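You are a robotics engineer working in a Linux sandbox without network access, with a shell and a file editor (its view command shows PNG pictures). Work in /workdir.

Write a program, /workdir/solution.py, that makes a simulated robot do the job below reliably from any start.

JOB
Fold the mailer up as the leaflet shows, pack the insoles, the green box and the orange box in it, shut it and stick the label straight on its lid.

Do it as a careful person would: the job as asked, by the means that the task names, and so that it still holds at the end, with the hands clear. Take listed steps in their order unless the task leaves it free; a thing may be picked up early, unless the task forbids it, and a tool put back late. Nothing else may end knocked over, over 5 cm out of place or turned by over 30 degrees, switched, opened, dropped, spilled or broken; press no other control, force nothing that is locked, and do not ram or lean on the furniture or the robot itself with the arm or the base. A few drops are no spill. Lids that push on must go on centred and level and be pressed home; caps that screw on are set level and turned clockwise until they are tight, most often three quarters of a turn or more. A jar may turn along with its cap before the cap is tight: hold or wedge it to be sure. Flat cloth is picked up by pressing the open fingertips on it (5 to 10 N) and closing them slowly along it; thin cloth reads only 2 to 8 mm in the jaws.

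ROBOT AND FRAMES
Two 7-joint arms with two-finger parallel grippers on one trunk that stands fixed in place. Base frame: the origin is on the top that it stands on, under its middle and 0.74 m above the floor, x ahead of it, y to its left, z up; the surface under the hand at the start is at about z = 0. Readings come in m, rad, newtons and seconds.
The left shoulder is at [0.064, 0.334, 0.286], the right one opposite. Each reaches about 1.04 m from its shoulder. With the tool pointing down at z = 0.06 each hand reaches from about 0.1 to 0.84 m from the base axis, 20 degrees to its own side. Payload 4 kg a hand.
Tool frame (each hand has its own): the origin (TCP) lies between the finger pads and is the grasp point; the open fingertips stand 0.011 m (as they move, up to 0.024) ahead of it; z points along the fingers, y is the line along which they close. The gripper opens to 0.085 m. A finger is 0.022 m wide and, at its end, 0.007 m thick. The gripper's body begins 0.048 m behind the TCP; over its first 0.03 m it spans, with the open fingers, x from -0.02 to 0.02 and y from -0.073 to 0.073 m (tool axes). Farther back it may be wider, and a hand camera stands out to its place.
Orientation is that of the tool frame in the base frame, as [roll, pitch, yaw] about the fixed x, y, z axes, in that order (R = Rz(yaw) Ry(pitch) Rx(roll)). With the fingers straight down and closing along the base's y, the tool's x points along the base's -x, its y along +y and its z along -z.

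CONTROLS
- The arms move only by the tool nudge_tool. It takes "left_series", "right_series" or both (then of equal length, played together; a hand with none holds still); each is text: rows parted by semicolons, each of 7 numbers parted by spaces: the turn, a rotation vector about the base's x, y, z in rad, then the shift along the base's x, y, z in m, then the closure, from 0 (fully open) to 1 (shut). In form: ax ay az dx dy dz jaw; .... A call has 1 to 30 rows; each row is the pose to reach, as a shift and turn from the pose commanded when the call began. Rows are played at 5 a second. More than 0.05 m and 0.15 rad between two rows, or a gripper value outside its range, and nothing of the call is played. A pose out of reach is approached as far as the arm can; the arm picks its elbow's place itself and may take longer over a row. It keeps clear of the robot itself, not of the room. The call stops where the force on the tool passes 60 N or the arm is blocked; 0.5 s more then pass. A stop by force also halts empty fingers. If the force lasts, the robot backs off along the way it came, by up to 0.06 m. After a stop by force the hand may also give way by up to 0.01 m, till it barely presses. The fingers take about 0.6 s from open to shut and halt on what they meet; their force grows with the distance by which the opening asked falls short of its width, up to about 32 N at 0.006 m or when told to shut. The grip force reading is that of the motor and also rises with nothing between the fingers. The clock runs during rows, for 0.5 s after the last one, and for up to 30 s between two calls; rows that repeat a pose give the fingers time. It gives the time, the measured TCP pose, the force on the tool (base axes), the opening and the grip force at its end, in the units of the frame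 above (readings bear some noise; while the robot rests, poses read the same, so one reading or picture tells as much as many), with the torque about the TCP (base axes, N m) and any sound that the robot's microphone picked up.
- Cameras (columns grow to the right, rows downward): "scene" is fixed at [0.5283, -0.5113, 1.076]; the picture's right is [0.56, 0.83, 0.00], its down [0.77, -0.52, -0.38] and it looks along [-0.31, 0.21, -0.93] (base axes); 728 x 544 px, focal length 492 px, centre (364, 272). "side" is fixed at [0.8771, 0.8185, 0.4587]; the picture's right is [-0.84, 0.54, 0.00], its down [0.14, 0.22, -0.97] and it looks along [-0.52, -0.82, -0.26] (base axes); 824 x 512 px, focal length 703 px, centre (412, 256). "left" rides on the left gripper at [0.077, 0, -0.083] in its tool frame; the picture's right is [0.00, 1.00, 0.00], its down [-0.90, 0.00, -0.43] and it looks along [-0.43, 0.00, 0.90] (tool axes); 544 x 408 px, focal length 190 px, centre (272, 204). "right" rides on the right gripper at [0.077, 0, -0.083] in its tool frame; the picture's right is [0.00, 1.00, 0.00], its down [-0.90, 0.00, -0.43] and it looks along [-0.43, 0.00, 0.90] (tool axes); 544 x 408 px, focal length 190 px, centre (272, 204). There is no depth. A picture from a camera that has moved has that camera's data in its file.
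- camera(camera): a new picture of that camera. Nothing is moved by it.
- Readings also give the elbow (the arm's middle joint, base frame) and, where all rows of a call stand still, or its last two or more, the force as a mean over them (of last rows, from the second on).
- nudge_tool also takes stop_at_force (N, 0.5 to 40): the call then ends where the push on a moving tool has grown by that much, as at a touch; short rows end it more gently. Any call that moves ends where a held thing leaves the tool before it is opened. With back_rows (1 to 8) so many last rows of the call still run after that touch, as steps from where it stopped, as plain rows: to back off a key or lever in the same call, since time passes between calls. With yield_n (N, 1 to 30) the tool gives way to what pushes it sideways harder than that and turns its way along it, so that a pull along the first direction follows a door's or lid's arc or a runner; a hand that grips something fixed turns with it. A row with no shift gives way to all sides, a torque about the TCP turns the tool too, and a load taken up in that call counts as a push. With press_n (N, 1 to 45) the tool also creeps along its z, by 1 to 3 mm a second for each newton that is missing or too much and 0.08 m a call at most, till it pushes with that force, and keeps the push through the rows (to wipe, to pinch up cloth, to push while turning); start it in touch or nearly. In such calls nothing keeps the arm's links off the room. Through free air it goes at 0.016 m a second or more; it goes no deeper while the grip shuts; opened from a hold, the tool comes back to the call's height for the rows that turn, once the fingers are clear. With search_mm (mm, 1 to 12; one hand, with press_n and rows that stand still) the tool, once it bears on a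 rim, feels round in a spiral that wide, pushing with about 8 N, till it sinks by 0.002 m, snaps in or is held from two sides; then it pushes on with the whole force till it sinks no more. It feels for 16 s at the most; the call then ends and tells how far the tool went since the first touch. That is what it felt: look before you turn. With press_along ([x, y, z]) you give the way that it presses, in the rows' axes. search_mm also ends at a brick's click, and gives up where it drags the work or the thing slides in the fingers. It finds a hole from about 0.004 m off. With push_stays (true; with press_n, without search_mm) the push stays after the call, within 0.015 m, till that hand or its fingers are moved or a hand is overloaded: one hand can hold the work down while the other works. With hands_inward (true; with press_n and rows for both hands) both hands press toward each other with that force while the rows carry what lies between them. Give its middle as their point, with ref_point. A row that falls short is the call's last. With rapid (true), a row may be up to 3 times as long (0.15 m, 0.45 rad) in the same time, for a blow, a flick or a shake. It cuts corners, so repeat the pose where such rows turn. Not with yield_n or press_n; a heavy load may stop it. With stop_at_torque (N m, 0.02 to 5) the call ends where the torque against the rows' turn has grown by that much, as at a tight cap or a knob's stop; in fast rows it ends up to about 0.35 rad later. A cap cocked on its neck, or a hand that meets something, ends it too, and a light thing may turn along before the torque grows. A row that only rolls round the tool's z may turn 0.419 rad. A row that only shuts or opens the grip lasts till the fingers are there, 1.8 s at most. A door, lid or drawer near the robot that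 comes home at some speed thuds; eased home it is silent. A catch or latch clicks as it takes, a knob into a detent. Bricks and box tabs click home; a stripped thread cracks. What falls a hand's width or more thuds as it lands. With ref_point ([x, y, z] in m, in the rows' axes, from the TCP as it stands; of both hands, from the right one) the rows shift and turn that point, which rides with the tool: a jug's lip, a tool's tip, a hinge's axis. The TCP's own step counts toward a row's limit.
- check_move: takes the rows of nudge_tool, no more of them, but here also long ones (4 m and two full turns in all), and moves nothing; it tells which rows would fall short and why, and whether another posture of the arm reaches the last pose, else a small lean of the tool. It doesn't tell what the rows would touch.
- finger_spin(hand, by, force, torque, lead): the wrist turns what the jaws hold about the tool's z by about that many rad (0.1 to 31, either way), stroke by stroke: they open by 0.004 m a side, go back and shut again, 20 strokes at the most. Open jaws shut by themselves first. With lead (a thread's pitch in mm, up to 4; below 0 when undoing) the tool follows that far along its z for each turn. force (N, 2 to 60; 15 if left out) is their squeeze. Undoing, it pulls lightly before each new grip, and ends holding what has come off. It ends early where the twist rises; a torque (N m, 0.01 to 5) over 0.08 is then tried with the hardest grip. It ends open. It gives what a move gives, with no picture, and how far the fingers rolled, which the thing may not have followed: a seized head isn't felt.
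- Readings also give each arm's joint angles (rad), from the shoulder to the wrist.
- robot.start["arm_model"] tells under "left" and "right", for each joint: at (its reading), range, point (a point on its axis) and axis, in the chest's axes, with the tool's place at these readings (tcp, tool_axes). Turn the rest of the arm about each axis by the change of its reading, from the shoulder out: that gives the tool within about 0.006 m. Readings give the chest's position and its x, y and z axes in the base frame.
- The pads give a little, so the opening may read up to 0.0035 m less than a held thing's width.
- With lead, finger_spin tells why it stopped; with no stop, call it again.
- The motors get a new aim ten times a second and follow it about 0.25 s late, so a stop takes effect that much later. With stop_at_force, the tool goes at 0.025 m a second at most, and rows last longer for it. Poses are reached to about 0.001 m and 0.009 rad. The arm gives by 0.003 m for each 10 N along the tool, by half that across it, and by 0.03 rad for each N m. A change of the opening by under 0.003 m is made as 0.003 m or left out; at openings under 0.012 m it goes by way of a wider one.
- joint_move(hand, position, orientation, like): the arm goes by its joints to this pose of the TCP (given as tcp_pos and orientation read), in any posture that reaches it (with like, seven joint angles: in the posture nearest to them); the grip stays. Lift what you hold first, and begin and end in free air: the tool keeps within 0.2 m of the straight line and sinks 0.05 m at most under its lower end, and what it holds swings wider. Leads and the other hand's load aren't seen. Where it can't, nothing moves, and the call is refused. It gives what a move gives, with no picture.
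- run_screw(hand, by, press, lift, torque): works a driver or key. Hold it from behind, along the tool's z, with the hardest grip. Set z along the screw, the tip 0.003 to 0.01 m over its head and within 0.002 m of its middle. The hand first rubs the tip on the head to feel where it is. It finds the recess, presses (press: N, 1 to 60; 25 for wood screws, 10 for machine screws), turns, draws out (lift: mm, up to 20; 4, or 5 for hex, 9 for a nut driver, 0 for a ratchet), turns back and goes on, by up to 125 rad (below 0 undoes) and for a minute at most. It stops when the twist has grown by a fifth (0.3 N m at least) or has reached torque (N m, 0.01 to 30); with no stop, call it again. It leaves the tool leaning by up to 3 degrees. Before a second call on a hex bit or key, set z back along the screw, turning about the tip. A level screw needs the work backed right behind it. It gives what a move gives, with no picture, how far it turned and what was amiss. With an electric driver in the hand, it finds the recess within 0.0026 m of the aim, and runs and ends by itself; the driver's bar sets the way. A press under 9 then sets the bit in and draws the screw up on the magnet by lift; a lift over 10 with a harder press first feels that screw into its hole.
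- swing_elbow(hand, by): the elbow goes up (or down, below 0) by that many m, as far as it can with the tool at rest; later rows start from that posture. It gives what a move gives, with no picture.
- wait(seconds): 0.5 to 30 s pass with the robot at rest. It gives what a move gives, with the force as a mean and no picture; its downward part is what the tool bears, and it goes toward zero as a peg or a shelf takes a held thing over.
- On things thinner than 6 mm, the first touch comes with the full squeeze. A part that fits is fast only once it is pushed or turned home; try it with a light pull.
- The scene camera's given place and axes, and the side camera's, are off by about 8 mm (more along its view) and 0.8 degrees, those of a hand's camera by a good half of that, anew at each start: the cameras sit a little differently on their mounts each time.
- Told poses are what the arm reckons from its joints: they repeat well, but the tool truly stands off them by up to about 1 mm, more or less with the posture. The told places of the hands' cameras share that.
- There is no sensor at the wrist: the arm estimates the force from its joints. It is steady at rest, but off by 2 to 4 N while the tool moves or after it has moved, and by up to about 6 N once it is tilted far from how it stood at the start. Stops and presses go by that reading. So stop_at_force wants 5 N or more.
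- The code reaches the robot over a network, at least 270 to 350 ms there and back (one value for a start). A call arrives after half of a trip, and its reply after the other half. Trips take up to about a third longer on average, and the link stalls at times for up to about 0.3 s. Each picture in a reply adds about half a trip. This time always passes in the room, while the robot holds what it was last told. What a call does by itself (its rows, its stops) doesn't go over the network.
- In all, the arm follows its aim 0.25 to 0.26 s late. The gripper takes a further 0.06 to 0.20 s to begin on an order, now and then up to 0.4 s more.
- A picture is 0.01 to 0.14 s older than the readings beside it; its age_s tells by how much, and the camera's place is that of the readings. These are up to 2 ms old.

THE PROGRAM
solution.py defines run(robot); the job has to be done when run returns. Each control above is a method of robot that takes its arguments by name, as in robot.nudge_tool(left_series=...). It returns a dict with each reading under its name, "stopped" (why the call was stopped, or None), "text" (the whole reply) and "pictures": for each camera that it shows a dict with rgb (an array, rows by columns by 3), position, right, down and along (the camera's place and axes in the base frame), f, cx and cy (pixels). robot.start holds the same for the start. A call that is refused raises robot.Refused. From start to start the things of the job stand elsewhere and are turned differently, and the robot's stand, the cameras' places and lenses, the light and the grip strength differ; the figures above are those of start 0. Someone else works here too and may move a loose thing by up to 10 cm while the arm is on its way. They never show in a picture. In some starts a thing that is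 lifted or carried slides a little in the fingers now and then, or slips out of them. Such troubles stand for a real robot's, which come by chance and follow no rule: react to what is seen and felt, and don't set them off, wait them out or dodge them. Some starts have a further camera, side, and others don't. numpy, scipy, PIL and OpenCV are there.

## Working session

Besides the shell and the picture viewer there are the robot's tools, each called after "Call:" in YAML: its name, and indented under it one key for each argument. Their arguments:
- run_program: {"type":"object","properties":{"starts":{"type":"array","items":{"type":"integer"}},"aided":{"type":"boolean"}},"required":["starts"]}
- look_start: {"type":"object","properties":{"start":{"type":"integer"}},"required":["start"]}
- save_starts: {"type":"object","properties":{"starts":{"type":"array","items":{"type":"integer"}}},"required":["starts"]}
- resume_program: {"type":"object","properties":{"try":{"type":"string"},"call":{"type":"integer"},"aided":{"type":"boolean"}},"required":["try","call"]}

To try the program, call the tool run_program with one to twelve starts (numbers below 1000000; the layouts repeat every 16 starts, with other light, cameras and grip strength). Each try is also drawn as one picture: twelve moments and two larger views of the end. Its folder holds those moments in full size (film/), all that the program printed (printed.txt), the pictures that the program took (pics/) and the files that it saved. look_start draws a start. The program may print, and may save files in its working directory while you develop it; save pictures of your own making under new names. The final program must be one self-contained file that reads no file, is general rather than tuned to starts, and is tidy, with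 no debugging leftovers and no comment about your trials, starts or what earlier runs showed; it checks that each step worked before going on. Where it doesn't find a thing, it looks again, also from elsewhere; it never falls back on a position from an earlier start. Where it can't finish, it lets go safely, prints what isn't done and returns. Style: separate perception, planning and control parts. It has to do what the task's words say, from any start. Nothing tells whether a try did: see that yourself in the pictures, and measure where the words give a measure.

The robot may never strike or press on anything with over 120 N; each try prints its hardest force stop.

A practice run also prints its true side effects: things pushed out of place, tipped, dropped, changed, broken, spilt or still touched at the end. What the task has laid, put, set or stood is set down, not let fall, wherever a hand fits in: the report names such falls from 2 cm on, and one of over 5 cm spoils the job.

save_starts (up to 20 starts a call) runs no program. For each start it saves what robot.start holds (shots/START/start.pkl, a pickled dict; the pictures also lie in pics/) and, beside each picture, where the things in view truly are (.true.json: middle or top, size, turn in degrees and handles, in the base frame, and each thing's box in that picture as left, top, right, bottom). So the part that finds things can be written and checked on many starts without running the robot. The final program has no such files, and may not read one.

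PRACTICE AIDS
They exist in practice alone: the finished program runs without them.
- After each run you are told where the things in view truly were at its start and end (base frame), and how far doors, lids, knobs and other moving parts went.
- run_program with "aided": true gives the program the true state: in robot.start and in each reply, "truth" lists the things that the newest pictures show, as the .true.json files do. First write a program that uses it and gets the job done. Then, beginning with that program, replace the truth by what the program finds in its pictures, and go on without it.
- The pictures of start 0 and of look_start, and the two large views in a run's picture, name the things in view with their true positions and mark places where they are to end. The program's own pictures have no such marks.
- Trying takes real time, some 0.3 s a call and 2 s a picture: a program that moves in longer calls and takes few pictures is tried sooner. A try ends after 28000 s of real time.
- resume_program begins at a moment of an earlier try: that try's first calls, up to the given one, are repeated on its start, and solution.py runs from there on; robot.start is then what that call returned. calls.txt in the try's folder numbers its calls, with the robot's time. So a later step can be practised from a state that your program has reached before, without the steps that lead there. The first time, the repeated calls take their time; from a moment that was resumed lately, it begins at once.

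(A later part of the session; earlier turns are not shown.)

```bash
cd /workdir && wc -l src/* && cat src/a_geom.py src/b_model.py src/c_edges.py src/d_mount.py
```

```text
   170 src/a_geom.py
    98 src/b_model.py
   192 src/c_edges.py
    29 src/d_mount.py
    88 src/e_card.py
    98 src/f_map.py
    57 src/g_things.py
    93 src/h_eyes.py
   209 src/k_kin.py
   447 src/m_plans.py
   142 src/p_rig.py
   536 src/s_job.py
  2159 total
"""Folds the mailer, packs the goods in it, shuts it and sticks the label on its lid.

The parts: geometry, models of the things, perception, planning, control.
Lengths are in metres and angles in radians, except in mm(), at(), leaning() and the fold angles,
which take millimetres and degrees.
"""
import contextlib
import copy
import itertools
import re
from collections import namedtuple
from functools import partial
from types import SimpleNamespace

import cv2
import numpy as np
from scipy import ndimage
from scipy.spatial.transform import Rotation

# ======================================================================================================
# Geometry
# ======================================================================================================

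HANDS = ("left", "right")
HAND_AT = {1: "left", -1: "right"}
OTHER = {"left": "right", "right": "left"}
X, Y, Z = np.eye(3)
rad, deg = np.radians, np.degrees


class Trouble(Exception):
    """A step did not work."""


def vec(*values):
    return np.array(values, float)


def mm(*values):
    return vec(*values) / 1000


def norm(v):
    return np.linalg.norm(v, axis=-1)


def unit(v):
    return v / np.maximum(norm(v), 1e-12)[..., None]


def wrap(angle, period=2 * np.pi):
    return (angle + period / 2) % period - period / 2


def swung(start, toward, degrees):
    """A direction turned from one unit vector toward another that is square to it."""
    return start * np.cos(rad(degrees)) + toward * np.sin(rad(degrees))


def turn(axis, angle):
    """The matrix of a turn about a unit axis."""
    x, y, z = axis
    k = np.array([[0, -z, y], [z, 0, -x], [-y, x, 0]])
    return np.eye(3) + np.sin(angle) * k + (1 - np.cos(angle)) * k @ k


def turn_by(vector):
    return turn(unit(vector), norm(vector))


def turn_between(start, end):
    return Rotation.from_matrix(end @ start.T).as_rotvec()


class Place:
    """Where a thing lies on the bench: its middle and its turn about the vertical."""

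    def __init__(self, x, y, yaw):
        self.origin = vec(x, y, 0)
        self.yaw = wrap(yaw)
        self.axes = turn(Z, yaw)

    def to_base(self, points):
        return points @ self.axes.T + self.origin

    def to_own(self, points):
        return (points - self.origin) @ self.axes

    def moved(self, x, y, yaw):
        """The place after a shift along its own axes and a turn."""
        return Place(*self.to_base(vec(x, y, 0))[:2], self.yaw + yaw)

    def distance(self, other, period=2 * np.pi):
        """About how far the points of a hand-sized thing lie apart at the two places."""
        return norm(self.origin - other.origin) + 0.1 * abs(wrap(self.yaw - other.yaw, period))

    def carry(self, poses):
        """Poses that are given in the thing's own frame, in the base frame; numbers among them stay."""
        return [Pose(self.to_base(p.tip), self.axes @ p.axes, p.gap) if isinstance(p, Pose) else p for p in poses]

    def faces_robot(self):
        """Whether the thing's front, at its own -y, is toward the robot."""
        return self.axes[0, 1] > 0

    def own_pose(self, pose):
        return Pose(self.to_own(pose.tip), self.axes.T @ pose.axes, pose.gap)


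def finger_reach(gap):
    """How far the fingertips stand ahead of the TCP: they swing on links."""
    return np.sqrt(0.0575 ** 2 - (max(gap, 0) / 2 - 0.0057) ** 2) - 0.0332


class Pose:
    """A hand: the point between its fingertips, its tool axes (columns) and its opening."""

    def __init__(self, tip, axes, gap=0.0):
        self.tip, self.axes, self.gap = tip, axes, gap

    @classmethod
    def from_tcp(cls, tcp, axes, gap):
        return cls(tcp + axes[:, 2] * finger_reach(gap), axes, gap)

    @property
    def tcp(self):
        return self.tip - self.axes[:, 2] * finger_reach(self.gap)

    def shifted(self, by):
        return Pose(self.tip + by, self.axes, self.gap)

    def backed(self, distance):
        return self.shifted(-distance * self.axes[:, 2])

    def at_height(self, z):
        return self.shifted((z - self.tip[2]) * Z)

    def opened(self, gap):
        """Another opening, with the fingertips kept at their depth."""
        return Pose(self.tip, self.axes, gap)

    def squeezing(self):
        """Told to shut on something as wide as the opening, so that the hand stays where it is."""
        return Pose.from_tcp(self.tcp, self.axes, 0)

    def turned(self, rotation, pivot):
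        return Pose(pivot + rotation @ (self.tip - pivot), rotation @ self.axes, self.gap)

    def reflected(self, signs):
        return Pose(self.tip * signs, self.axes * np.outer(signs, signs), self.gap)

    def toward(self, end, share):
        swing = turn_by(share * turn_between(self.axes, end.axes))
        return Pose(self.tip + share * (end.tip - self.tip), swing @ self.axes,
                    self.gap + share * (end.gap - self.gap))


def at(x, y, z, axes, gap=0):
    return Pose(mm(x, y, z), axes, gap / 1000)


def pointing(fingers, camera):
    """Tool axes with the fingers along a direction and the camera on the given side."""
    z = unit(fingers)
    x = unit(camera - z * (camera @ z))
    return np.column_stack([x, np.cross(z, x), z])


def leaning(toward_x, toward_y, camera=-Y):
    """Tool axes with the fingers down and the wrist leaning by so many degrees toward x and y."""
    return pointing(-vec(np.tan(rad(toward_x)), np.tan(rad(toward_y)), 1), camera)


# ======================================================================================================
# Models of the things
# ======================================================================================================

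FULL_GAP = 0.085
PAD = mm(11, 7.5)  # half the width of a fingertip, and its thickness
CARD = 0.003
RIM = 0.0635  # the height of the folded mailer

# The mailer's own frame: the origin lies under the middle of its floor, y points to the lid, x to side 1.
# A panel hangs on its parent by a crease; hinge is that crease's point nearest to the origin.
# All in mm on the flat blank.
Panel = namedtuple("Panel", "parent hinge outline")


def both_sides(*half):
    return [(-x, y) for x, y in half[::-1]] + list(half)


def both_ends(*half):
    return [(x, -y) for x, y in half] + list(half[::-1])


def mailer_panels():
    panels = {
        "floor": Panel(None, (0, 0), both_sides((93, -49), (93, 49))),
        "front": Panel("floor", (0, -49), both_sides((4, -100), (9, -104), (10.5, -110), (90, -110), (90, -49))),
        "back": Panel("floor", (0, 49), both_sides((90, 110), (90, 49))),
        "lid": Panel("back", (0, 110), both_sides((82.5, 205), (82.5, 110))),
        "tuck": Panel("lid", (0, 205), both_sides((57, 259), (71, 253), (77, 239), (77, 205))),
    }
    ear = [(90, 52.5), (130.5, 52.5), (134.5, 56.5), (134.5, 91.5), (109, 107), (90, 107)]
    for side in (1, -1):
        for name, parent, hinge, outline in (
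                ("front ear", "front", 90, [(x, -y) for x, y in ear]),
                ("back ear", "back", 90, ear),
                ("wing", "lid", 82.5, [(82.5, 112), (100, 118), (118, 131), (133.5, 152), (133.5, 180), (82.5, 198)]),
                ("outer", "floor", 93, both_ends((93, 50), (154, 50))),
                ("top", ("outer", side), 154, both_ends((154, 46.5), (161, 46.5))),
                ("inner", ("top", side), 161, both_ends((161, 46.5), (220, 44), (220, 9.5), (222, 9.5)))):
            panels[name, side] = Panel(parent, (side * hinge, 0), [(side * x, y) for x, y in outline])
    return panels


PANELS = mailer_panels()
SLOTS = [both_ends((side * 84, 11), (side * 88.5, 11)) for side in (1, -1)]


def folded(folds):
    """For each panel its turn and shift from the flat blank, with the creases bent by the given degrees."""
    frames = {}
    for name, panel in PANELS.items():
        axes, shift = frames[name] = frames.get(panel.parent, (np.eye(3), np.zeros(3)))
        if folds.get(name):
            x, y = panel.hinge
            bent = axes @ turn((np.sign(y), -np.sign(x), 0), rad(folds[name]))
            frames[name] = bent, shift + (axes - bent) @ (x / 1000, y / 1000, CARD / 2)
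    return frames


def panel_corners(folds):
    """For each panel its corners, halfway through the card, in the mailer's frame."""
    frames = folded(folds)
    return {name: np.array([mm(x, y, 0) + CARD / 2 * Z for x, y in panel.outline]) @ frames[name][0].T + frames[name][1]
            for name, panel in PANELS.items()}


# grip: where along its length the thing is carried; play: how much wider than it the fingers open to let it go.
Goods = namedtuple("Goods", "name length width grip play")
GOODS = (Goods("insoles", 0.139, 0.050, -0.018, 0.001),
         Goods("green box", 0.075, 0.054, 0.0, 0.005),
         Goods("orange box", 0.070, 0.046, 0.0, 0.006))
GOODS_HEIGHT = 0.016
INSOLE_ENDS = ([(-30, 22), (-52, 23), (-65, 16), (-70, 5), (-65, -6), (-52, -13), (-30, -14.5)],
               [(10, 22), (35, 25.5), (55, 20), (66, 11), (70, 0), (65, -12), (50, -22), (30, -26), (10, -24)])
BOARD = 0.009

# The label's own frame: x along its length, y toward its feeder.
LABEL = mm(100, 66)
FEEDER_HEIGHT = 0.0755

# The leaflet's own frame: x along its foot, y the way it leans. Its width, how far it leans, and its height:
LEAFLET = mm(420, 153, 265)

GRIPPER_BALLS = 9


def hand_balls(pose):
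    """Balls (x, y, z, radius) that together cover a hand: first its gripper, then its wrist and camera."""
    half = 1000 * pose.gap / 2
    balls = [(0, side * y, -back, radius) for side in (1, -1)
             for y, back, radius in ((half + 2, 10, 12), (half + 8, 30, 15), (half + 12, 52, 23), (45, 88, 26))]
    balls += [(0, 0, -back, 46) for back in (110, 150, 200, 250, 300, 335)]
    balls += [(-30, 0, -130, 28), (75, 0, -128, 30), (55, 0, -185, 45)]
    balls = np.array(balls) / 1000
    return np.column_stack([balls[:, :3] @ pose.axes.T + pose.tip, balls[:, 3]])


# ======================================================================================================
# Perception: fitting the edges of a model to pictures
# ======================================================================================================
# A model's edges are cut into pieces. A piece is four points: its two ends, a point a little outside of
# its middle, and its middle moved to one face of the card (the middle itself on an edge without depth).
# A model is a function from its parameters to an array of pieces.

PROFILE_STEP = 0.5  # pixels
PROFILE_MARGIN = 7


class View:
    """A picture and its camera; the columns of axes are the picture's right, its down and the line of sight."""

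    def __init__(self, picture, position=None, axes=None, balls=()):
        self.rgb = np.asarray(picture["rgb"], np.float32)
        self.focal, self.centre = picture["f"], vec(picture["cx"], picture["cy"]) - 0.5
        self.position = vec(*picture["position"]) if position is None else position
        self.axes = np.transpose([picture[name] for name in ("right", "down", "along")]) if axes is None else axes
        self.balls = np.reshape(balls, (-1, 4))
        self.middling = min(np.median(brightness(self.rgb[::4, ::4])), np.log(130))

    def project(self, points):
        seen = (points - self.position) @ self.axes
        return self.centre + self.focal * seen[..., :2] / np.maximum(seen[..., 2:], 1e-4)

    def colours(self, pixels):
        """The colours at a grid of pixels."""
        pixels = np.clip(pixels, -9999, 9999).astype(np.float32)
        return cv2.remap(self.rgb, pixels, None, cv2.INTER_LINEAR, borderMode=cv2.BORDER_REPLICATE)

    def tones(self, colours):
        """The logarithms of some colours, counted from the picture's middling brightness."""
        return np.log(colours + 4) - self.middling

    def shows(self, points):
        """Which points are inside the picture and not behind a hand."""
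        pixels = self.project(points)
        inside = np.all((pixels > 1) & (pixels < vec(*self.rgb.shape[1::-1]) - 2), axis=-1)
        rays, balls = points - self.position, self.balls[:, :3] - self.position
        along = unit(rays) @ balls.T
        behind = (norm(balls) ** 2 - along ** 2 < self.balls[:, 3] ** 2) & (0 < along) & (along < norm(rays)[..., None])
        return inside & ~behind.any(axis=-1)


def brightness(rgb):
    return np.log(rgb.mean(axis=-1) + 6)


def redness(rgb):
    """A tint that is higher on the card than on the bench, in the light and in the shade."""
    return np.log(rgb + 4) @ np.float32([1, -1.4, 0.4])


def outline_pieces(corners, depth=0.0, longest=0.016):
    """The pieces round a level polygon, which lies halfway through something of the given depth."""
    ahead = np.roll(corners, -1, axis=0)
    up = Z * np.sign(np.cross(corners, ahead)[:, 2].sum())
    pieces = []
    for start, end in zip(corners, ahead):
        stops = np.linspace(start, end, int(np.ceil(norm(end - start) / longest)) + 1)
        for a, b in itertools.pairwise(stops):
            middle = (a + b) / 2
            pieces.append([a, b, middle + 0.001 * np.cross(unit(b - a), up), middle + depth / 2 * Z])
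    return np.array(pieces)


def step_in(tones, blur, floor):
    """How clearly a tone steps up at each place along some profiles, from -1 to 1.
    Slopes, such as soft shadows, do not count, and steps under floor count little."""
    blur /= PROFILE_STEP
    rise = ndimage.gaussian_filter1d(tones, blur, order=1, mode="nearest") * blur * np.sqrt(2 * np.pi)
    up, down = (ndimage.white_tophat(np.maximum(way, 0), size=(1, int(6 * blur) | 1)) for way in (rise, -rise))
    rise = up - down
    return rise / np.hypot(ndimage.maximum_filter1d(abs(rise), int(6 * blur) | 1), floor)


def beyond(steps, pixels):
    """Some profiles' values so many pixels farther out."""
    places = np.arange(steps.shape[1]) + np.rint(pixels[:, None] / PROFILE_STEP).astype(int)
    return np.take_along_axis(steps, np.clip(places, 0, steps.shape[1] - 1), axis=1)


class Profiles:
    """What some views show across the pieces of a model: for each piece and each shift of it, a score."""

    def __init__(self, fit, values, free, reach):
        pieces = fit.model(values)
        nudged = [fit.model(values + 0.01 * fit.spreads * (np.arange(len(values)) == k)) for k in free]
        middles = np.array([each[:, :2].mean(axis=1) for each in (pieces, *nudged)])
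        shifts = np.arange(-reach - PROFILE_MARGIN, reach + PROFILE_MARGIN + PROFILE_STEP / 2, PROFILE_STEP)
        parts = []
        for view in fit.views:
            index = np.flatnonzero(view.shows(pieces[:, :2]).all(axis=1) & fit.unhidden(values, pieces, view))
            index = index[norm(np.diff(view.project(pieces[index, :2]), axis=1)[:, 0]) > 3]
            if len(index):
                colours, normals, widths, lengths = self.sample(view, pieces[index], shifts)
                pixels = view.project(middles[:, index])
                slopes = ((pixels[1:] - pixels[0]) * normals).sum(axis=-1).T / 0.01
                scale = view.focal / norm(middles[0, index] - view.position) / 1000
                parts.append((fit.evidence(colours, widths), slopes, scale,
                              np.sqrt(np.minimum(lengths / 20, 1)), index))
        if not parts:
            parts = [(np.zeros((0, len(shifts))), np.zeros((0, len(free))), *np.zeros((3, 0), int))]
        # slopes: pixels for one spread of each free parameter; scale: pixels for a millimetre
        scores, self.slopes, self.scale, self.weights, self.index = map(np.concatenate, zip(*parts))
        inner = abs(shifts) <= reach
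        self.shifts, self.scores = shifts[inner], scores[:, inner]

    @staticmethod
    def sample(view, pieces, shifts):
        """The mean colours along each piece, outward from the rim of the face that is seen;
        also, in the picture, that outward direction, the width of the cut face and the piece's length."""
        middle = pieces[:, :2].mean(axis=1)
        outward, up, eye = pieces[:, 2] - middle, pieces[:, 3] - middle, view.position - middle
        up = up * np.sign((up * eye).sum(axis=1, keepdims=True))
        cut_seen = (outward * eye).sum(axis=1, keepdims=True) > 0
        a, b, outside, under = view.project(np.array([pieces[:, 0], pieces[:, 1], middle + outward - up * cut_seen,
                                                      middle - 2 * up]) + up)
        normals = unit(b - a)[:, ::-1] * [1, -1]
        normals *= np.sign(((outside - a) * normals).sum(axis=1, keepdims=True))
        across = shifts[:, None] * normals[:, None]
        colours = np.mean([view.colours(point[:, None] + across) for point in np.linspace(a, b, 12)[1:-1]], axis=0)
        return colours, normals, np.maximum(((under - a) * normals).sum(axis=1), 0), norm(b - a)

    def total(self, changes):
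        """The score for each of some changes of the free parameters, counted in their spreads."""
        places = np.rint((changes @ self.slopes.T - self.shifts[0]) / PROFILE_STEP).astype(int)
        within = (places >= 0) & (places < len(self.shifts))
        return (self.scores[np.arange(len(self.scores)), places * within] * within) @ self.weights


class Fit:
    """Finds the parameters with which a model's edges lie on what the views show.
    expected and spreads tell what is known beforehand; a parameter without spread is fixed."""

    def __init__(self, views, model, evidence, expected, spreads, unhidden=lambda *_: True):
        self.views, self.model, self.evidence, self.unhidden = views, model, evidence, unhidden
        self.expected, self.spreads = vec(*expected), vec(*spreads)
        self.values, self.doubts = self.expected.copy(), self.spreads.copy()
        self.score = self.support = 0

    def strain(self, values):
        return (values - self.expected) / np.maximum(self.spreads, 1e-9)

    def search(self, free, cells, steps, reach, span=2.5):
        """Tries a grid of values for some parameters, span spreads each way, and returns them best first.
        The pictures are read anew for each of so many cells; each cell is searched in so many steps."""
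        def grid(count):
            return np.array(list(itertools.product((2 * np.arange(count) + 1) / count - 1, repeat=len(free))))

        changes, options = span / cells * grid(steps), []
        for cell in span * grid(cells):
            values = self.values.copy()
            values[free] += cell * self.spreads[free]
            scores = Profiles(self, values, free, reach).total(changes)
            scores = scores - 0.25 * norm(self.strain(values)[free] + changes) ** 2
            values[free] += changes[scores.argmax()] * self.spreads[free]
            options.append((scores.max(), values))
        options = [values for _, values in sorted(options, key=lambda option: -option[0])]
        self.values = options[0].copy()
        return options

    def begun_at(self, values):
        fit = copy.copy(self)
        fit.values, fit.doubts = values.copy(), self.doubts.copy()
        return fit

    def refine(self, roughness=0.7, sharpness=1.0):
        """Draws each piece to the best edge near it, by least squares.
        roughness is the model's own error in mm; sharpness below 1 trusts the edges more."""
        free = np.flatnonzero(self.spreads)
        for windows in ((3, 2.5, 2, 1.5), (2, 1.5, 1.2), (1.5, 1.2, 1, 1)):
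            seen, change = Profiles(self, self.values, free, 7), np.zeros(len(free))
            error = np.hypot(0.6, roughness * seen.scale)
            for window in windows:
                misses = seen.shifts - (seen.slopes @ change)[:, None]
                near = np.exp(-0.5 * (misses / (window * error[:, None])) ** 2)
                rated = seen.scores * near ** 0.2
                best = np.arange(len(misses)), rated.argmax(axis=1)
                summit = np.exp(12 * rated) * (abs(misses - misses[best][:, None]) < 1.1)
                sure = np.maximum(seen.scores[best], 0) * near[best]
                pull = seen.slopes.T * sure * seen.weights / (sharpness * error) ** 2
                stiffness = pull @ seen.slopes + np.eye(len(free))
                force = pull @ ((summit * misses).sum(axis=1) / summit.sum(axis=1))
                change += np.linalg.solve(stiffness, force - self.strain(self.values)[free] - change)
            self.values[free] += change * self.spreads[free]
        self.doubts[free] = self.spreads[free] * np.sqrt(np.diag(np.linalg.inv(stiffness)))
        self.score = seen.total(change) - 0.25 * norm(self.strain(self.values)) ** 2
        self.support = sure @ seen.weights / (seen.weights.sum() + 2)


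# ======================================================================================================
# Perception: where the hand cameras sit
# ======================================================================================================

# Straight stretches of one half of the open gripper's outline, as its camera sees it: mm in the tool frame.
GRIPPER_OUTLINE = np.reshape([
    (14.1, -69.5, -58.4, 14.0, -71.8, -42.0), (9.2, -65.6, -34.9, 9.3, -59.6, -32.8),
    (9.0, -54.4, -21.7, 9.0, -54.3, -3.7), (11.7, -47.8, 6.9, 11.4, -41.9, 6.9),
    (9.1, -41.0, 7.4, -9.9, -42.3, 9.7), (-8.4, -41.6, 7.9, -8.4, -41.5, -23.7),
    (18.6, -29.5, -48.9, 18.6, -25.3, -53.9), (12.3, -13.2, -49.4, 12.2, -7.6, -49.4),
    (12.4, -5.6, -50.0, 12.4, -0.3, -51.4), (19.2, -29.6, -66.5, 19.1, -38.2, -56.4),
    (-8.2, -59.8, -40.7, -10.0, -58.9, -56.8)], (-1, 2, 3)) / 1000


def find_mount(pictures, pose):
    """A hand camera's position and axes in the tool frame, from the open gripper in some of its pictures.
    The last picture was taken at the given pose."""
    told = View(pictures[-1])
    position, axes = (told.position - pose.tcp) @ pose.axes, pose.axes.T @ told.axes
    ends = np.concatenate([GRIPPER_OUTLINE, GRIPPER_OUTLINE[:, ::-1] * [1, -1, 1]])
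    pieces = np.array([(a, b, (a + b) / 2 + 0.001 * unit(np.cross(b - a, a - position)), (a + b) / 2) for a, b in ends])
    fit = Fit([View(picture, position, axes) for picture in pictures],
              lambda values: (pieces - position - values[:3]) @ turn_by(values[3:]) + position,
              lambda colours, _: step_in(brightness(colours), 1.0, 0.25), np.zeros(6), [0.0065] * 3 + [0.005] * 3)
    fit.search([0, 1, 2], 3, 17, 45)
    fit.refine(roughness=0, sharpness=0.3)
    return position + fit.values[:3], turn_by(fit.values[3:]) @ axes
```

```bash
cd /workdir && cat src/e_card.py src/f_map.py src/g_things.py src/h_eyes.py
```

```text
# ======================================================================================================
# Perception: the mailer
# ======================================================================================================


def card_evidence(colours, widths):
    light, tint = step_in(brightness(colours), 0.8, 0.05), step_in(redness(colours), 1.8, 0.03)
    half = np.where(widths > 0.5, np.maximum(widths, 2.2), 0) / 2
    rims = (abs(beyond(light, widths / 2 - half)) + abs(beyond(light, widths / 2 + half))) / 2
    return 0.8 * rims - 0.4 * beyond(tint, widths) - 0.12


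class Card:
    """The mailer's edges, at any place and with any folds."""

    def __init__(self):
        self.names = list(PANELS)
        self.map = np.full((1200, 1200), 255, np.uint8)  # the panels of the blank, in half millimetres
        for k, panel in enumerate(PANELS.values()):
            cv2.fillPoly(self.map, [np.int32(2 * np.array(panel.outline) + 600)], k)
        pieces, owners = [], []
        for k, panel in enumerate(PANELS.values()):
            for piece in self.around(panel.outline):
                beside = self.panel_at(piece[2])
                if beside == 255:
                    pieces.append(piece)
                    owners.append((k, k))
                elif self.names[beside] == panel.parent:
                    middle = piece[:2].mean(axis=0)
                    for height in (-0.002, 0.0025):
                        pieces.append(np.array([*piece[:2], middle + height / 2 * Z, middle]) + height * Z)
                        owners.append((k, beside))
        for piece in np.concatenate([self.around(slot) for slot in SLOTS]):
            piece[2] = piece[0] + piece[1] - piece[2]
            pieces.append(piece)
            owners.append((0, 0))
        self.flat, self.owners = np.array(pieces), np.array(owners, int).T

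    @staticmethod
    def around(outline):
        return outline_pieces(np.array([mm(x, y, 0) + CARD / 2 * Z for x, y in outline]), CARD)

    def panel_at(self, points):
        x, y = np.moveaxis(np.clip(np.rint(2000 * points[..., :2]) + 600, 0, 1199).astype(int), -1, 0)
        return self.map[y, x]

    def frames(self, values):
        """The panels' turns and shifts in the base frame; values are the place and then the folds."""
        place = Place(*values[:3])
        axes, shifts = map(np.array, zip(*folded(dict(zip(self.names[1:], values[3:]))).values()))
        return place.axes @ axes, place.to_base(shifts)

    def pieces(self, values):
        """A crease's two edges, outside and inside, lie halfway between where its two panels would take them."""
        axes, shifts = (part[self.owners].mean(axis=0) for part in self.frames(values))
        return self.flat @ axes.transpose(0, 2, 1) + shifts[:, None]

    def unhidden(self, values, pieces, view):
        axes, shifts = self.frames(values)
        middle = pieces[:, :2].mean(axis=1)
        up = pieces[:, 3] - middle
        rim = pieces[:, 2] + 1.2 * up * np.sign((up * (view.position - middle)).sum(axis=1, keepdims=True))
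        points, eye = (rim - shifts[:, None]) @ axes, (view.position - shifts[:, None]) @ axes
        crease = self.owners[0] != self.owners[1]
        hidden = crease & (values[2 + self.owners[0]] < 40)
        for face in (0, CARD):
            share = (face - points[..., 2:]) / (eye - points + 1e-9)[..., 2:]
            met = self.panel_at(points + share * (eye - points)) == np.arange(len(axes))[:, None]
            met[self.owners[0], np.arange(len(pieces))] &= crease
            hidden |= (met & (abs(share[..., 0] - 0.5) < 0.5)).any(axis=0)
        return ~hidden

    def fit(self, views, place, folds, fresh=(), widely=False):
        """Fits the mailer within about 12 mm of a place, or widely around it.
        The fresh folds may be far from the given angles."""
        names = self.names[1:]
        spreads = (0.045, 0.045, 0.25) if widely else (0.005, 0.005, 0.035)
        rough = Fit(views, self.pieces, card_evidence, [*place.origin[:2], place.yaw, *(folds.get(n, 0) for n in names)],
                    [*spreads, *(8 if name in fresh else 2.5 * (name in folds) for name in names)], self.unhidden)
        fits = [rough.begun_at(values) for values in rough.search([0, 1, 2], *((8, 13, 40) if widely else (2, 9, 24)))[:4]]
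        for fit in fits:
            for k, name in enumerate(names, 3):
                if name in fresh:
                    fit.search([k], 5, 9, 20, span=3)
            fit.refine()
        return max(fits, key=lambda fit: fit.score)


# ======================================================================================================
# Perception: searching the bench for a thing
# ======================================================================================================
# A pattern is a list of patches. A patch is an outline in mm, and a shade that is higher inside than
# around it. A shade is a function of the colours' logarithms, counted from the picture's middling brightness.

CELL = 0.004
BAND = 4  # cells on each side of an outline that are compared
BENCH = (Place(0.16, 0, 0), (0.38, 0.92))  # the middle and half the size of what the arms can work on


def between(values, low, high):
    return np.clip((values - low) / (high - low), 0, 1)


def rectangle(length, width, x=0, y=0):
    return [(x + a * length / 2, y + b * width / 2) for a, b in ((-1, -1), (1, -1), (1, 1), (-1, 1))]


def green(r, g, b):
    return between(g - np.maximum(r, b), 0, 0.2)


def orange(r, g, b):
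    return between(1.25 * r - g, 0.28, 0.42) * between(g - b - 0.5 * (r - g), -0.08, 0)


def blue(r, g, b):
    return between(b - r, 0.15, 0.5)


def cream(r, g, b):
    return between(g, -0.4, 0.5) * between(abs(r - g - 0.08), 0.2, 0.08) * between(g - b, 0, 0.1)


def white(r, g, b):
    return between(b, 0.2, 0.7)


def grey(r, g, b):
    return between(b - r, -0.2, 0.05) * (1 - white(r, g, b))


def kraft(r, g, b):
    """The card differs from the bench only by a slight tint, so only the tint's local change is taken."""
    brown = between(abs(r - g - 0.16), 0.16, 0.1) * between(g - b, 0.08, 0.14)
    tint = (r - 1.4 * g + 0.4 * b) * brown
    near, wide = (ndimage.gaussian_filter(tint, blur) / (ndimage.gaussian_filter(brown, blur) + 1e-6) for blur in (1, 6))
    return brown * np.clip((near - wide) / 0.02, -0.5, 0.5)


class Map:
    """What some views show of a level plane, as if seen from above."""

    def __init__(self, views, height, middle, half):
        x, y = (centre + np.arange(-reach, reach, CELL) for centre, reach in zip(middle.origin, half))
        self.points = np.stack(np.broadcast_arrays(x[:, None], y, height), axis=-1)
        self.weights = [view.shows(self.points) * unit(view.position - self.points)[..., 2] ** 4 for view in views]
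        self.tones = [np.moveaxis(view.tones(view.colours(view.project(self.points))), -1, 0) for view in views]

    def shaded(self, shade):
        """A shade's values all over the map; the steeper a view, the more it counts."""
        total = sum(shade(*tones) * weights for tones, weights in zip(self.tones, self.weights))
        return np.float32(total / (sum(self.weights) + 1e-6))

    @staticmethod
    def stencil(outlines, yaw):
        """Weights that take the mean just outside of some turned outlines from the mean just inside."""
        outlines = [np.array(outline) @ turn(Z, yaw)[:2, :2].T / (1000 * CELL) for outline in outlines]
        half = int(abs(np.vstack(outlines)).max()) + BAND + 2
        mask = np.zeros((2 * half + 1,) * 2, np.uint8)
        for outline in outlines:
            cv2.fillPoly(mask, [np.int32(16 * (outline[:, ::-1] + half))], 1, shift=4)
        brush = cv2.getStructuringElement(cv2.MORPH_ELLIPSE, (2 * BAND + 1,) * 2)
        inside, outside = mask - cv2.erode(mask, brush), cv2.dilate(mask, brush) - mask
        return np.float32(inside / inside.sum() - outside / outside.sum())

    def matches(self, pattern, turns, count):
        """The places that match a pattern best, each with a score of up to 1."""
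        shades = [self.shaded(shade) for shade, _ in pattern]
        yaws = np.arange(turns) * 2 * np.pi / turns
        scores = np.array([np.mean([cv2.filter2D(shaded, -1, self.stencil(outlines, yaw), borderType=cv2.BORDER_CONSTANT)
                                    for shaded, (_, outlines) in zip(shades, pattern)], axis=0) for yaw in yaws])
        for _ in range(count):
            k, row, column = np.unravel_index(scores.argmax(), scores.shape)
            yield Place(*self.points[row, column, :2], yaws[k]), scores[k, row, column]
            scores[abs(wrap(yaws - yaws[k])) < 0.25, max(row - 4, 0):row + 5, max(column - 4, 0):column + 5] = 0


def find_bench_front(views, blank):
    """The x at which the bench ends ahead of the blank: the first step of colour that runs all along y."""
    plane = Map(views, 0, blank, (0.3, 0.25))
    shades = plane.shaded(lambda r, g, b: g), plane.shaded(lambda r, g, b: 5 * r - 7 * g + 2 * b)
    steps = np.hypot(*(ndimage.uniform_filter1d(shaded[4:] - shaded[:-4], 9) for shaded in shades))
    steps, x = np.percentile(steps, 20, axis=1), plane.points[2:-2, 0, 0]
    return x[(x > blank.origin[0]) & (steps > 0.2) & (steps == ndimage.maximum_filter1d(steps, 5))].min(initial=x[-1])


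# ======================================================================================================
# Perception: the goods, the label and the leaflet
# ======================================================================================================

Sighting = namedtuple("Sighting", "place top")


class Thing:
    """How a flat thing looks: its patches, and the mix of red, green and blue that drops at its edge.
    depth is the height of its sides, where they have the colour of its top."""

    def __init__(self, pattern, mix, depth=0.0):
        self.pattern, self.mix, self.depth = pattern, np.float32(mix), depth
        self.flat = np.concatenate([outline_pieces(np.array([mm(x, y, 0) - depth / 2 * Z for x, y in outline]), depth, 0.012)
                                    for _, outlines in pattern for outline in outlines])

    def evidence(self, colours, widths):
        return -beyond(step_in(np.log(colours + 4) @ self.mix, 1.2, 0.15), widths) - 0.1

    def fit(self, views, place, top, slack):
        """Fits the thing near a place, and with its top within about some slack of a height."""
        fit = Fit(views, lambda values: Place(*values[:3]).to_base(self.flat) + values[3] * Z, self.evidence,
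                  [*place.origin[:2], place.yaw, top], [0.006, 0.006, 0.08, slack])
        fit.search([0, 1, 2, 3], 2, 7, 40)
        fit.refine()
        return fit

    def find(self, views, around, top, slack, beside=()):
        """The thing's place and top, around a place or else anywhere; beside are patches of what it lies on."""
        plane = Map(views, top - self.depth / 2, *((around, (0.2, 0.2)) if around else BENCH))
        matches = [match for match in plane.matches([*self.pattern, *beside], 24, 6) if match[1] > 0.42]
        places = [place for place, score in matches if score > 0.85 * matches[0][1]]
        fits = [fit for place in places if (fit := self.fit(views, place, top, slack)).support > 0.3]
        if around and (fit := self.fit(views, around, top, slack)).support > 0.5:
            fits.append(fit)
        fit = max(fits, key=lambda fit: fit.score, default=None)
        return fit and Sighting(Place(*fit.values[:3]), fit.values[3])


def flat_things(mirrored):
    soles = [[(x, -y if mirrored else y) for x, y in outline] for outline in INSOLE_ENDS]
    return {"insoles": Thing([(blue, [rectangle(40, 46, -10, 1 if mirrored else -1)]), (cream, soles)], (0, 0, 1)),
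            "green box": Thing([(green, [rectangle(75, 54)])], (-1, 1, 0), GOODS_HEIGHT),
            "orange box": Thing([(orange, [rectangle(70, 46)])], (1.3, -0.5, -0.5), GOODS_HEIGHT),
            "label": Thing([(white, [rectangle(*1000 * LABEL)])], (0, 0.3, 0.7))}


def leaflet_evidence(colours, _):
    return -step_in(np.log(colours + 4) @ np.float32([-1, 0, 1]), 2, 0.07) - 0.1


FEEDER = [(grey, [rectangle(118, 72, 0, 72)])]

# A label that is held by a corner curves; this shift and these turns about its x and y give the nearest plane.
HELD_OFFSET, HELD_SAG = mm(0, 3, 0), rad([-4, -7.5])


# ======================================================================================================
# Perception: what the job asks to see
# ======================================================================================================


class Eyes:
    """Finds the things in pictures of the hand cameras. What is not found comes back as None."""

    def __init__(self, first_pictures, mirrored):
        self.card = Card()
        self.things = flat_things(mirrored)
        self.open_pictures = {hand: [first_pictures[hand]] if hand in first_pictures else [] for hand in HANDS}
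        self.mounts = {}

    def calibrate(self, hand, picture, pose):
        """Learns where a camera sits, from one more picture with its gripper open."""
        self.open_pictures[hand].append(picture)
        self.mounts[hand] = find_mount(self.open_pictures[hand], pose)

    def view(self, hand, picture, poses):
        pose, (position, axes) = poses[hand], self.mounts[hand]
        balls = [hand_balls(poses[each])[:GRIPPER_BALLS if each == hand else None] for each in HANDS]
        return View(picture, pose.tcp + pose.axes @ position, pose.axes @ axes, np.vstack(balls))

    def find_blank(self, views):
        """The place of the flat mailer, anywhere on the bench."""
        matches = Map(views, CARD, *BENCH).matches([(kraft, [panel.outline for panel in PANELS.values()])], 90, 4)
        fit = max((self.card.fit(views, place, {}) for place, _ in matches), key=lambda fit: fit.score)
        return Place(*fit.values[:3]) if fit.support > 0.38 else None

    def find_mailer(self, views, place, folds, outcomes):
        """The mailer's place, near where it was, and the angles of the folds that may have changed.
        The first of the outcomes is the meant one; another has to fit clearly better."""
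        fresh = set().union(*outcomes)
        fits = [self.card.fit(views, place, {**folds, **outcome}, fresh) for outcome in outcomes]
        fit = max(fits, key=lambda fit: fit.support + 0.02 * (fit is fits[0]))
        if fit.support < 0.46:
            moved = self.card.fit(views, place, {**folds, **outcomes[0]}, fresh, widely=True)
            if moved.support > max(fit.support + 0.04, 0.42) and moved.score > fit.score:
                fit = moved
        angles = dict(zip(self.card.names[1:], fit.values[3:]))
        return Place(*fit.values[:3]) if fit.support > 0.32 else None, {name: angles[name] for name in fresh}

    @staticmethod
    def find_leaflet(views, blank):
        """The place of the leaflet, if it stands close behind the flat mailer."""
        width, run, height = LEAFLET
        sheet = outline_pieces(np.array([vec(x, y, 0) for x, y in rectangle(1, 1, 0, 0.5)]), longest=0.05)
        sheet = sheet @ [(width, 0, 0), (0, run, height), (0, 0, 0)]
        rough = Fit(views, lambda values: Place(*values).to_base(sheet), leaflet_evidence,
                    [blank.origin[0] + 0.3, blank.origin[1], -np.pi / 2], [0.05, 0.12, 0.15])
        fits = [rough.begun_at(values) for values in rough.search([0, 1, 2], 8, 13, 40)[:4]]
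        for fit in fits:
            fit.refine(roughness=2)
        fit = max(fits, key=lambda fit: fit.score)
        return Place(*fit.values) if fit.support > 0.4 else None

    def find_goods(self, views, goods, foot=BOARD, around=None):
        return self.things[goods.name].find(views, around, foot + GOODS_HEIGHT, 0.005)

    def lies_in_mailer(self, views, goods, foot, mailer):
        """Whether the main colour of one of the goods shows well inside the mailer's walls, however it leans."""
        plane = Map(views, foot + GOODS_HEIGHT, mailer, (0.13, 0.13))
        shade, _ = self.things[goods.name].pattern[0]
        points = mailer.to_own(plane.points[plane.shaded(shade) > 0.9])[:, :2]
        points = points[np.all(abs(points) < mm(115, 50), axis=1)]
        room = mm(100, 58) - vec(goods.length, goods.width) / 2
        return len(points) * CELL ** 2 > 0.028 ** 2 and np.all(abs(points.mean(axis=0)) < room)

    def find_label(self, views, around=None):
        """The place of the label on its feeder."""
        seen = self.things["label"].find(views, around, FEEDER_HEIGHT, 0, FEEDER)
        return seen and seen.place

    def find_stuck_label(self, views, mailer):
        seen = self.things["label"].find(views, mailer, RIM, 0)
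        return seen and seen.place

    def find_held_label(self, views, hand, grip):
        """How the fingers hold the label, in its frame, given the hand's pose and the grip that was meant."""
        label = self.things["label"]

        def model(values):
            sag = turn_by(vec(*values[3:], 0))
            return Place(*values[:3]).to_base(label.flat - grip.tip + HELD_OFFSET) @ (hand.axes @ grip.axes.T @ sag).T + hand.tip

        fit = Fit(views, model, label.evidence, [0, 0, 0, *HELD_SAG], [0.004, 0.004, 0.15, 0.015, 0.015])
        fit.search([0, 1, 2], 3, 11, 40)
        fit.refine()
        x, y, yaw = fit.values[:3]
        return grip.shifted(-vec(x, y, 0)).turned(turn(Z, -yaw), grip.tip) if fit.support > 0.35 else None
```

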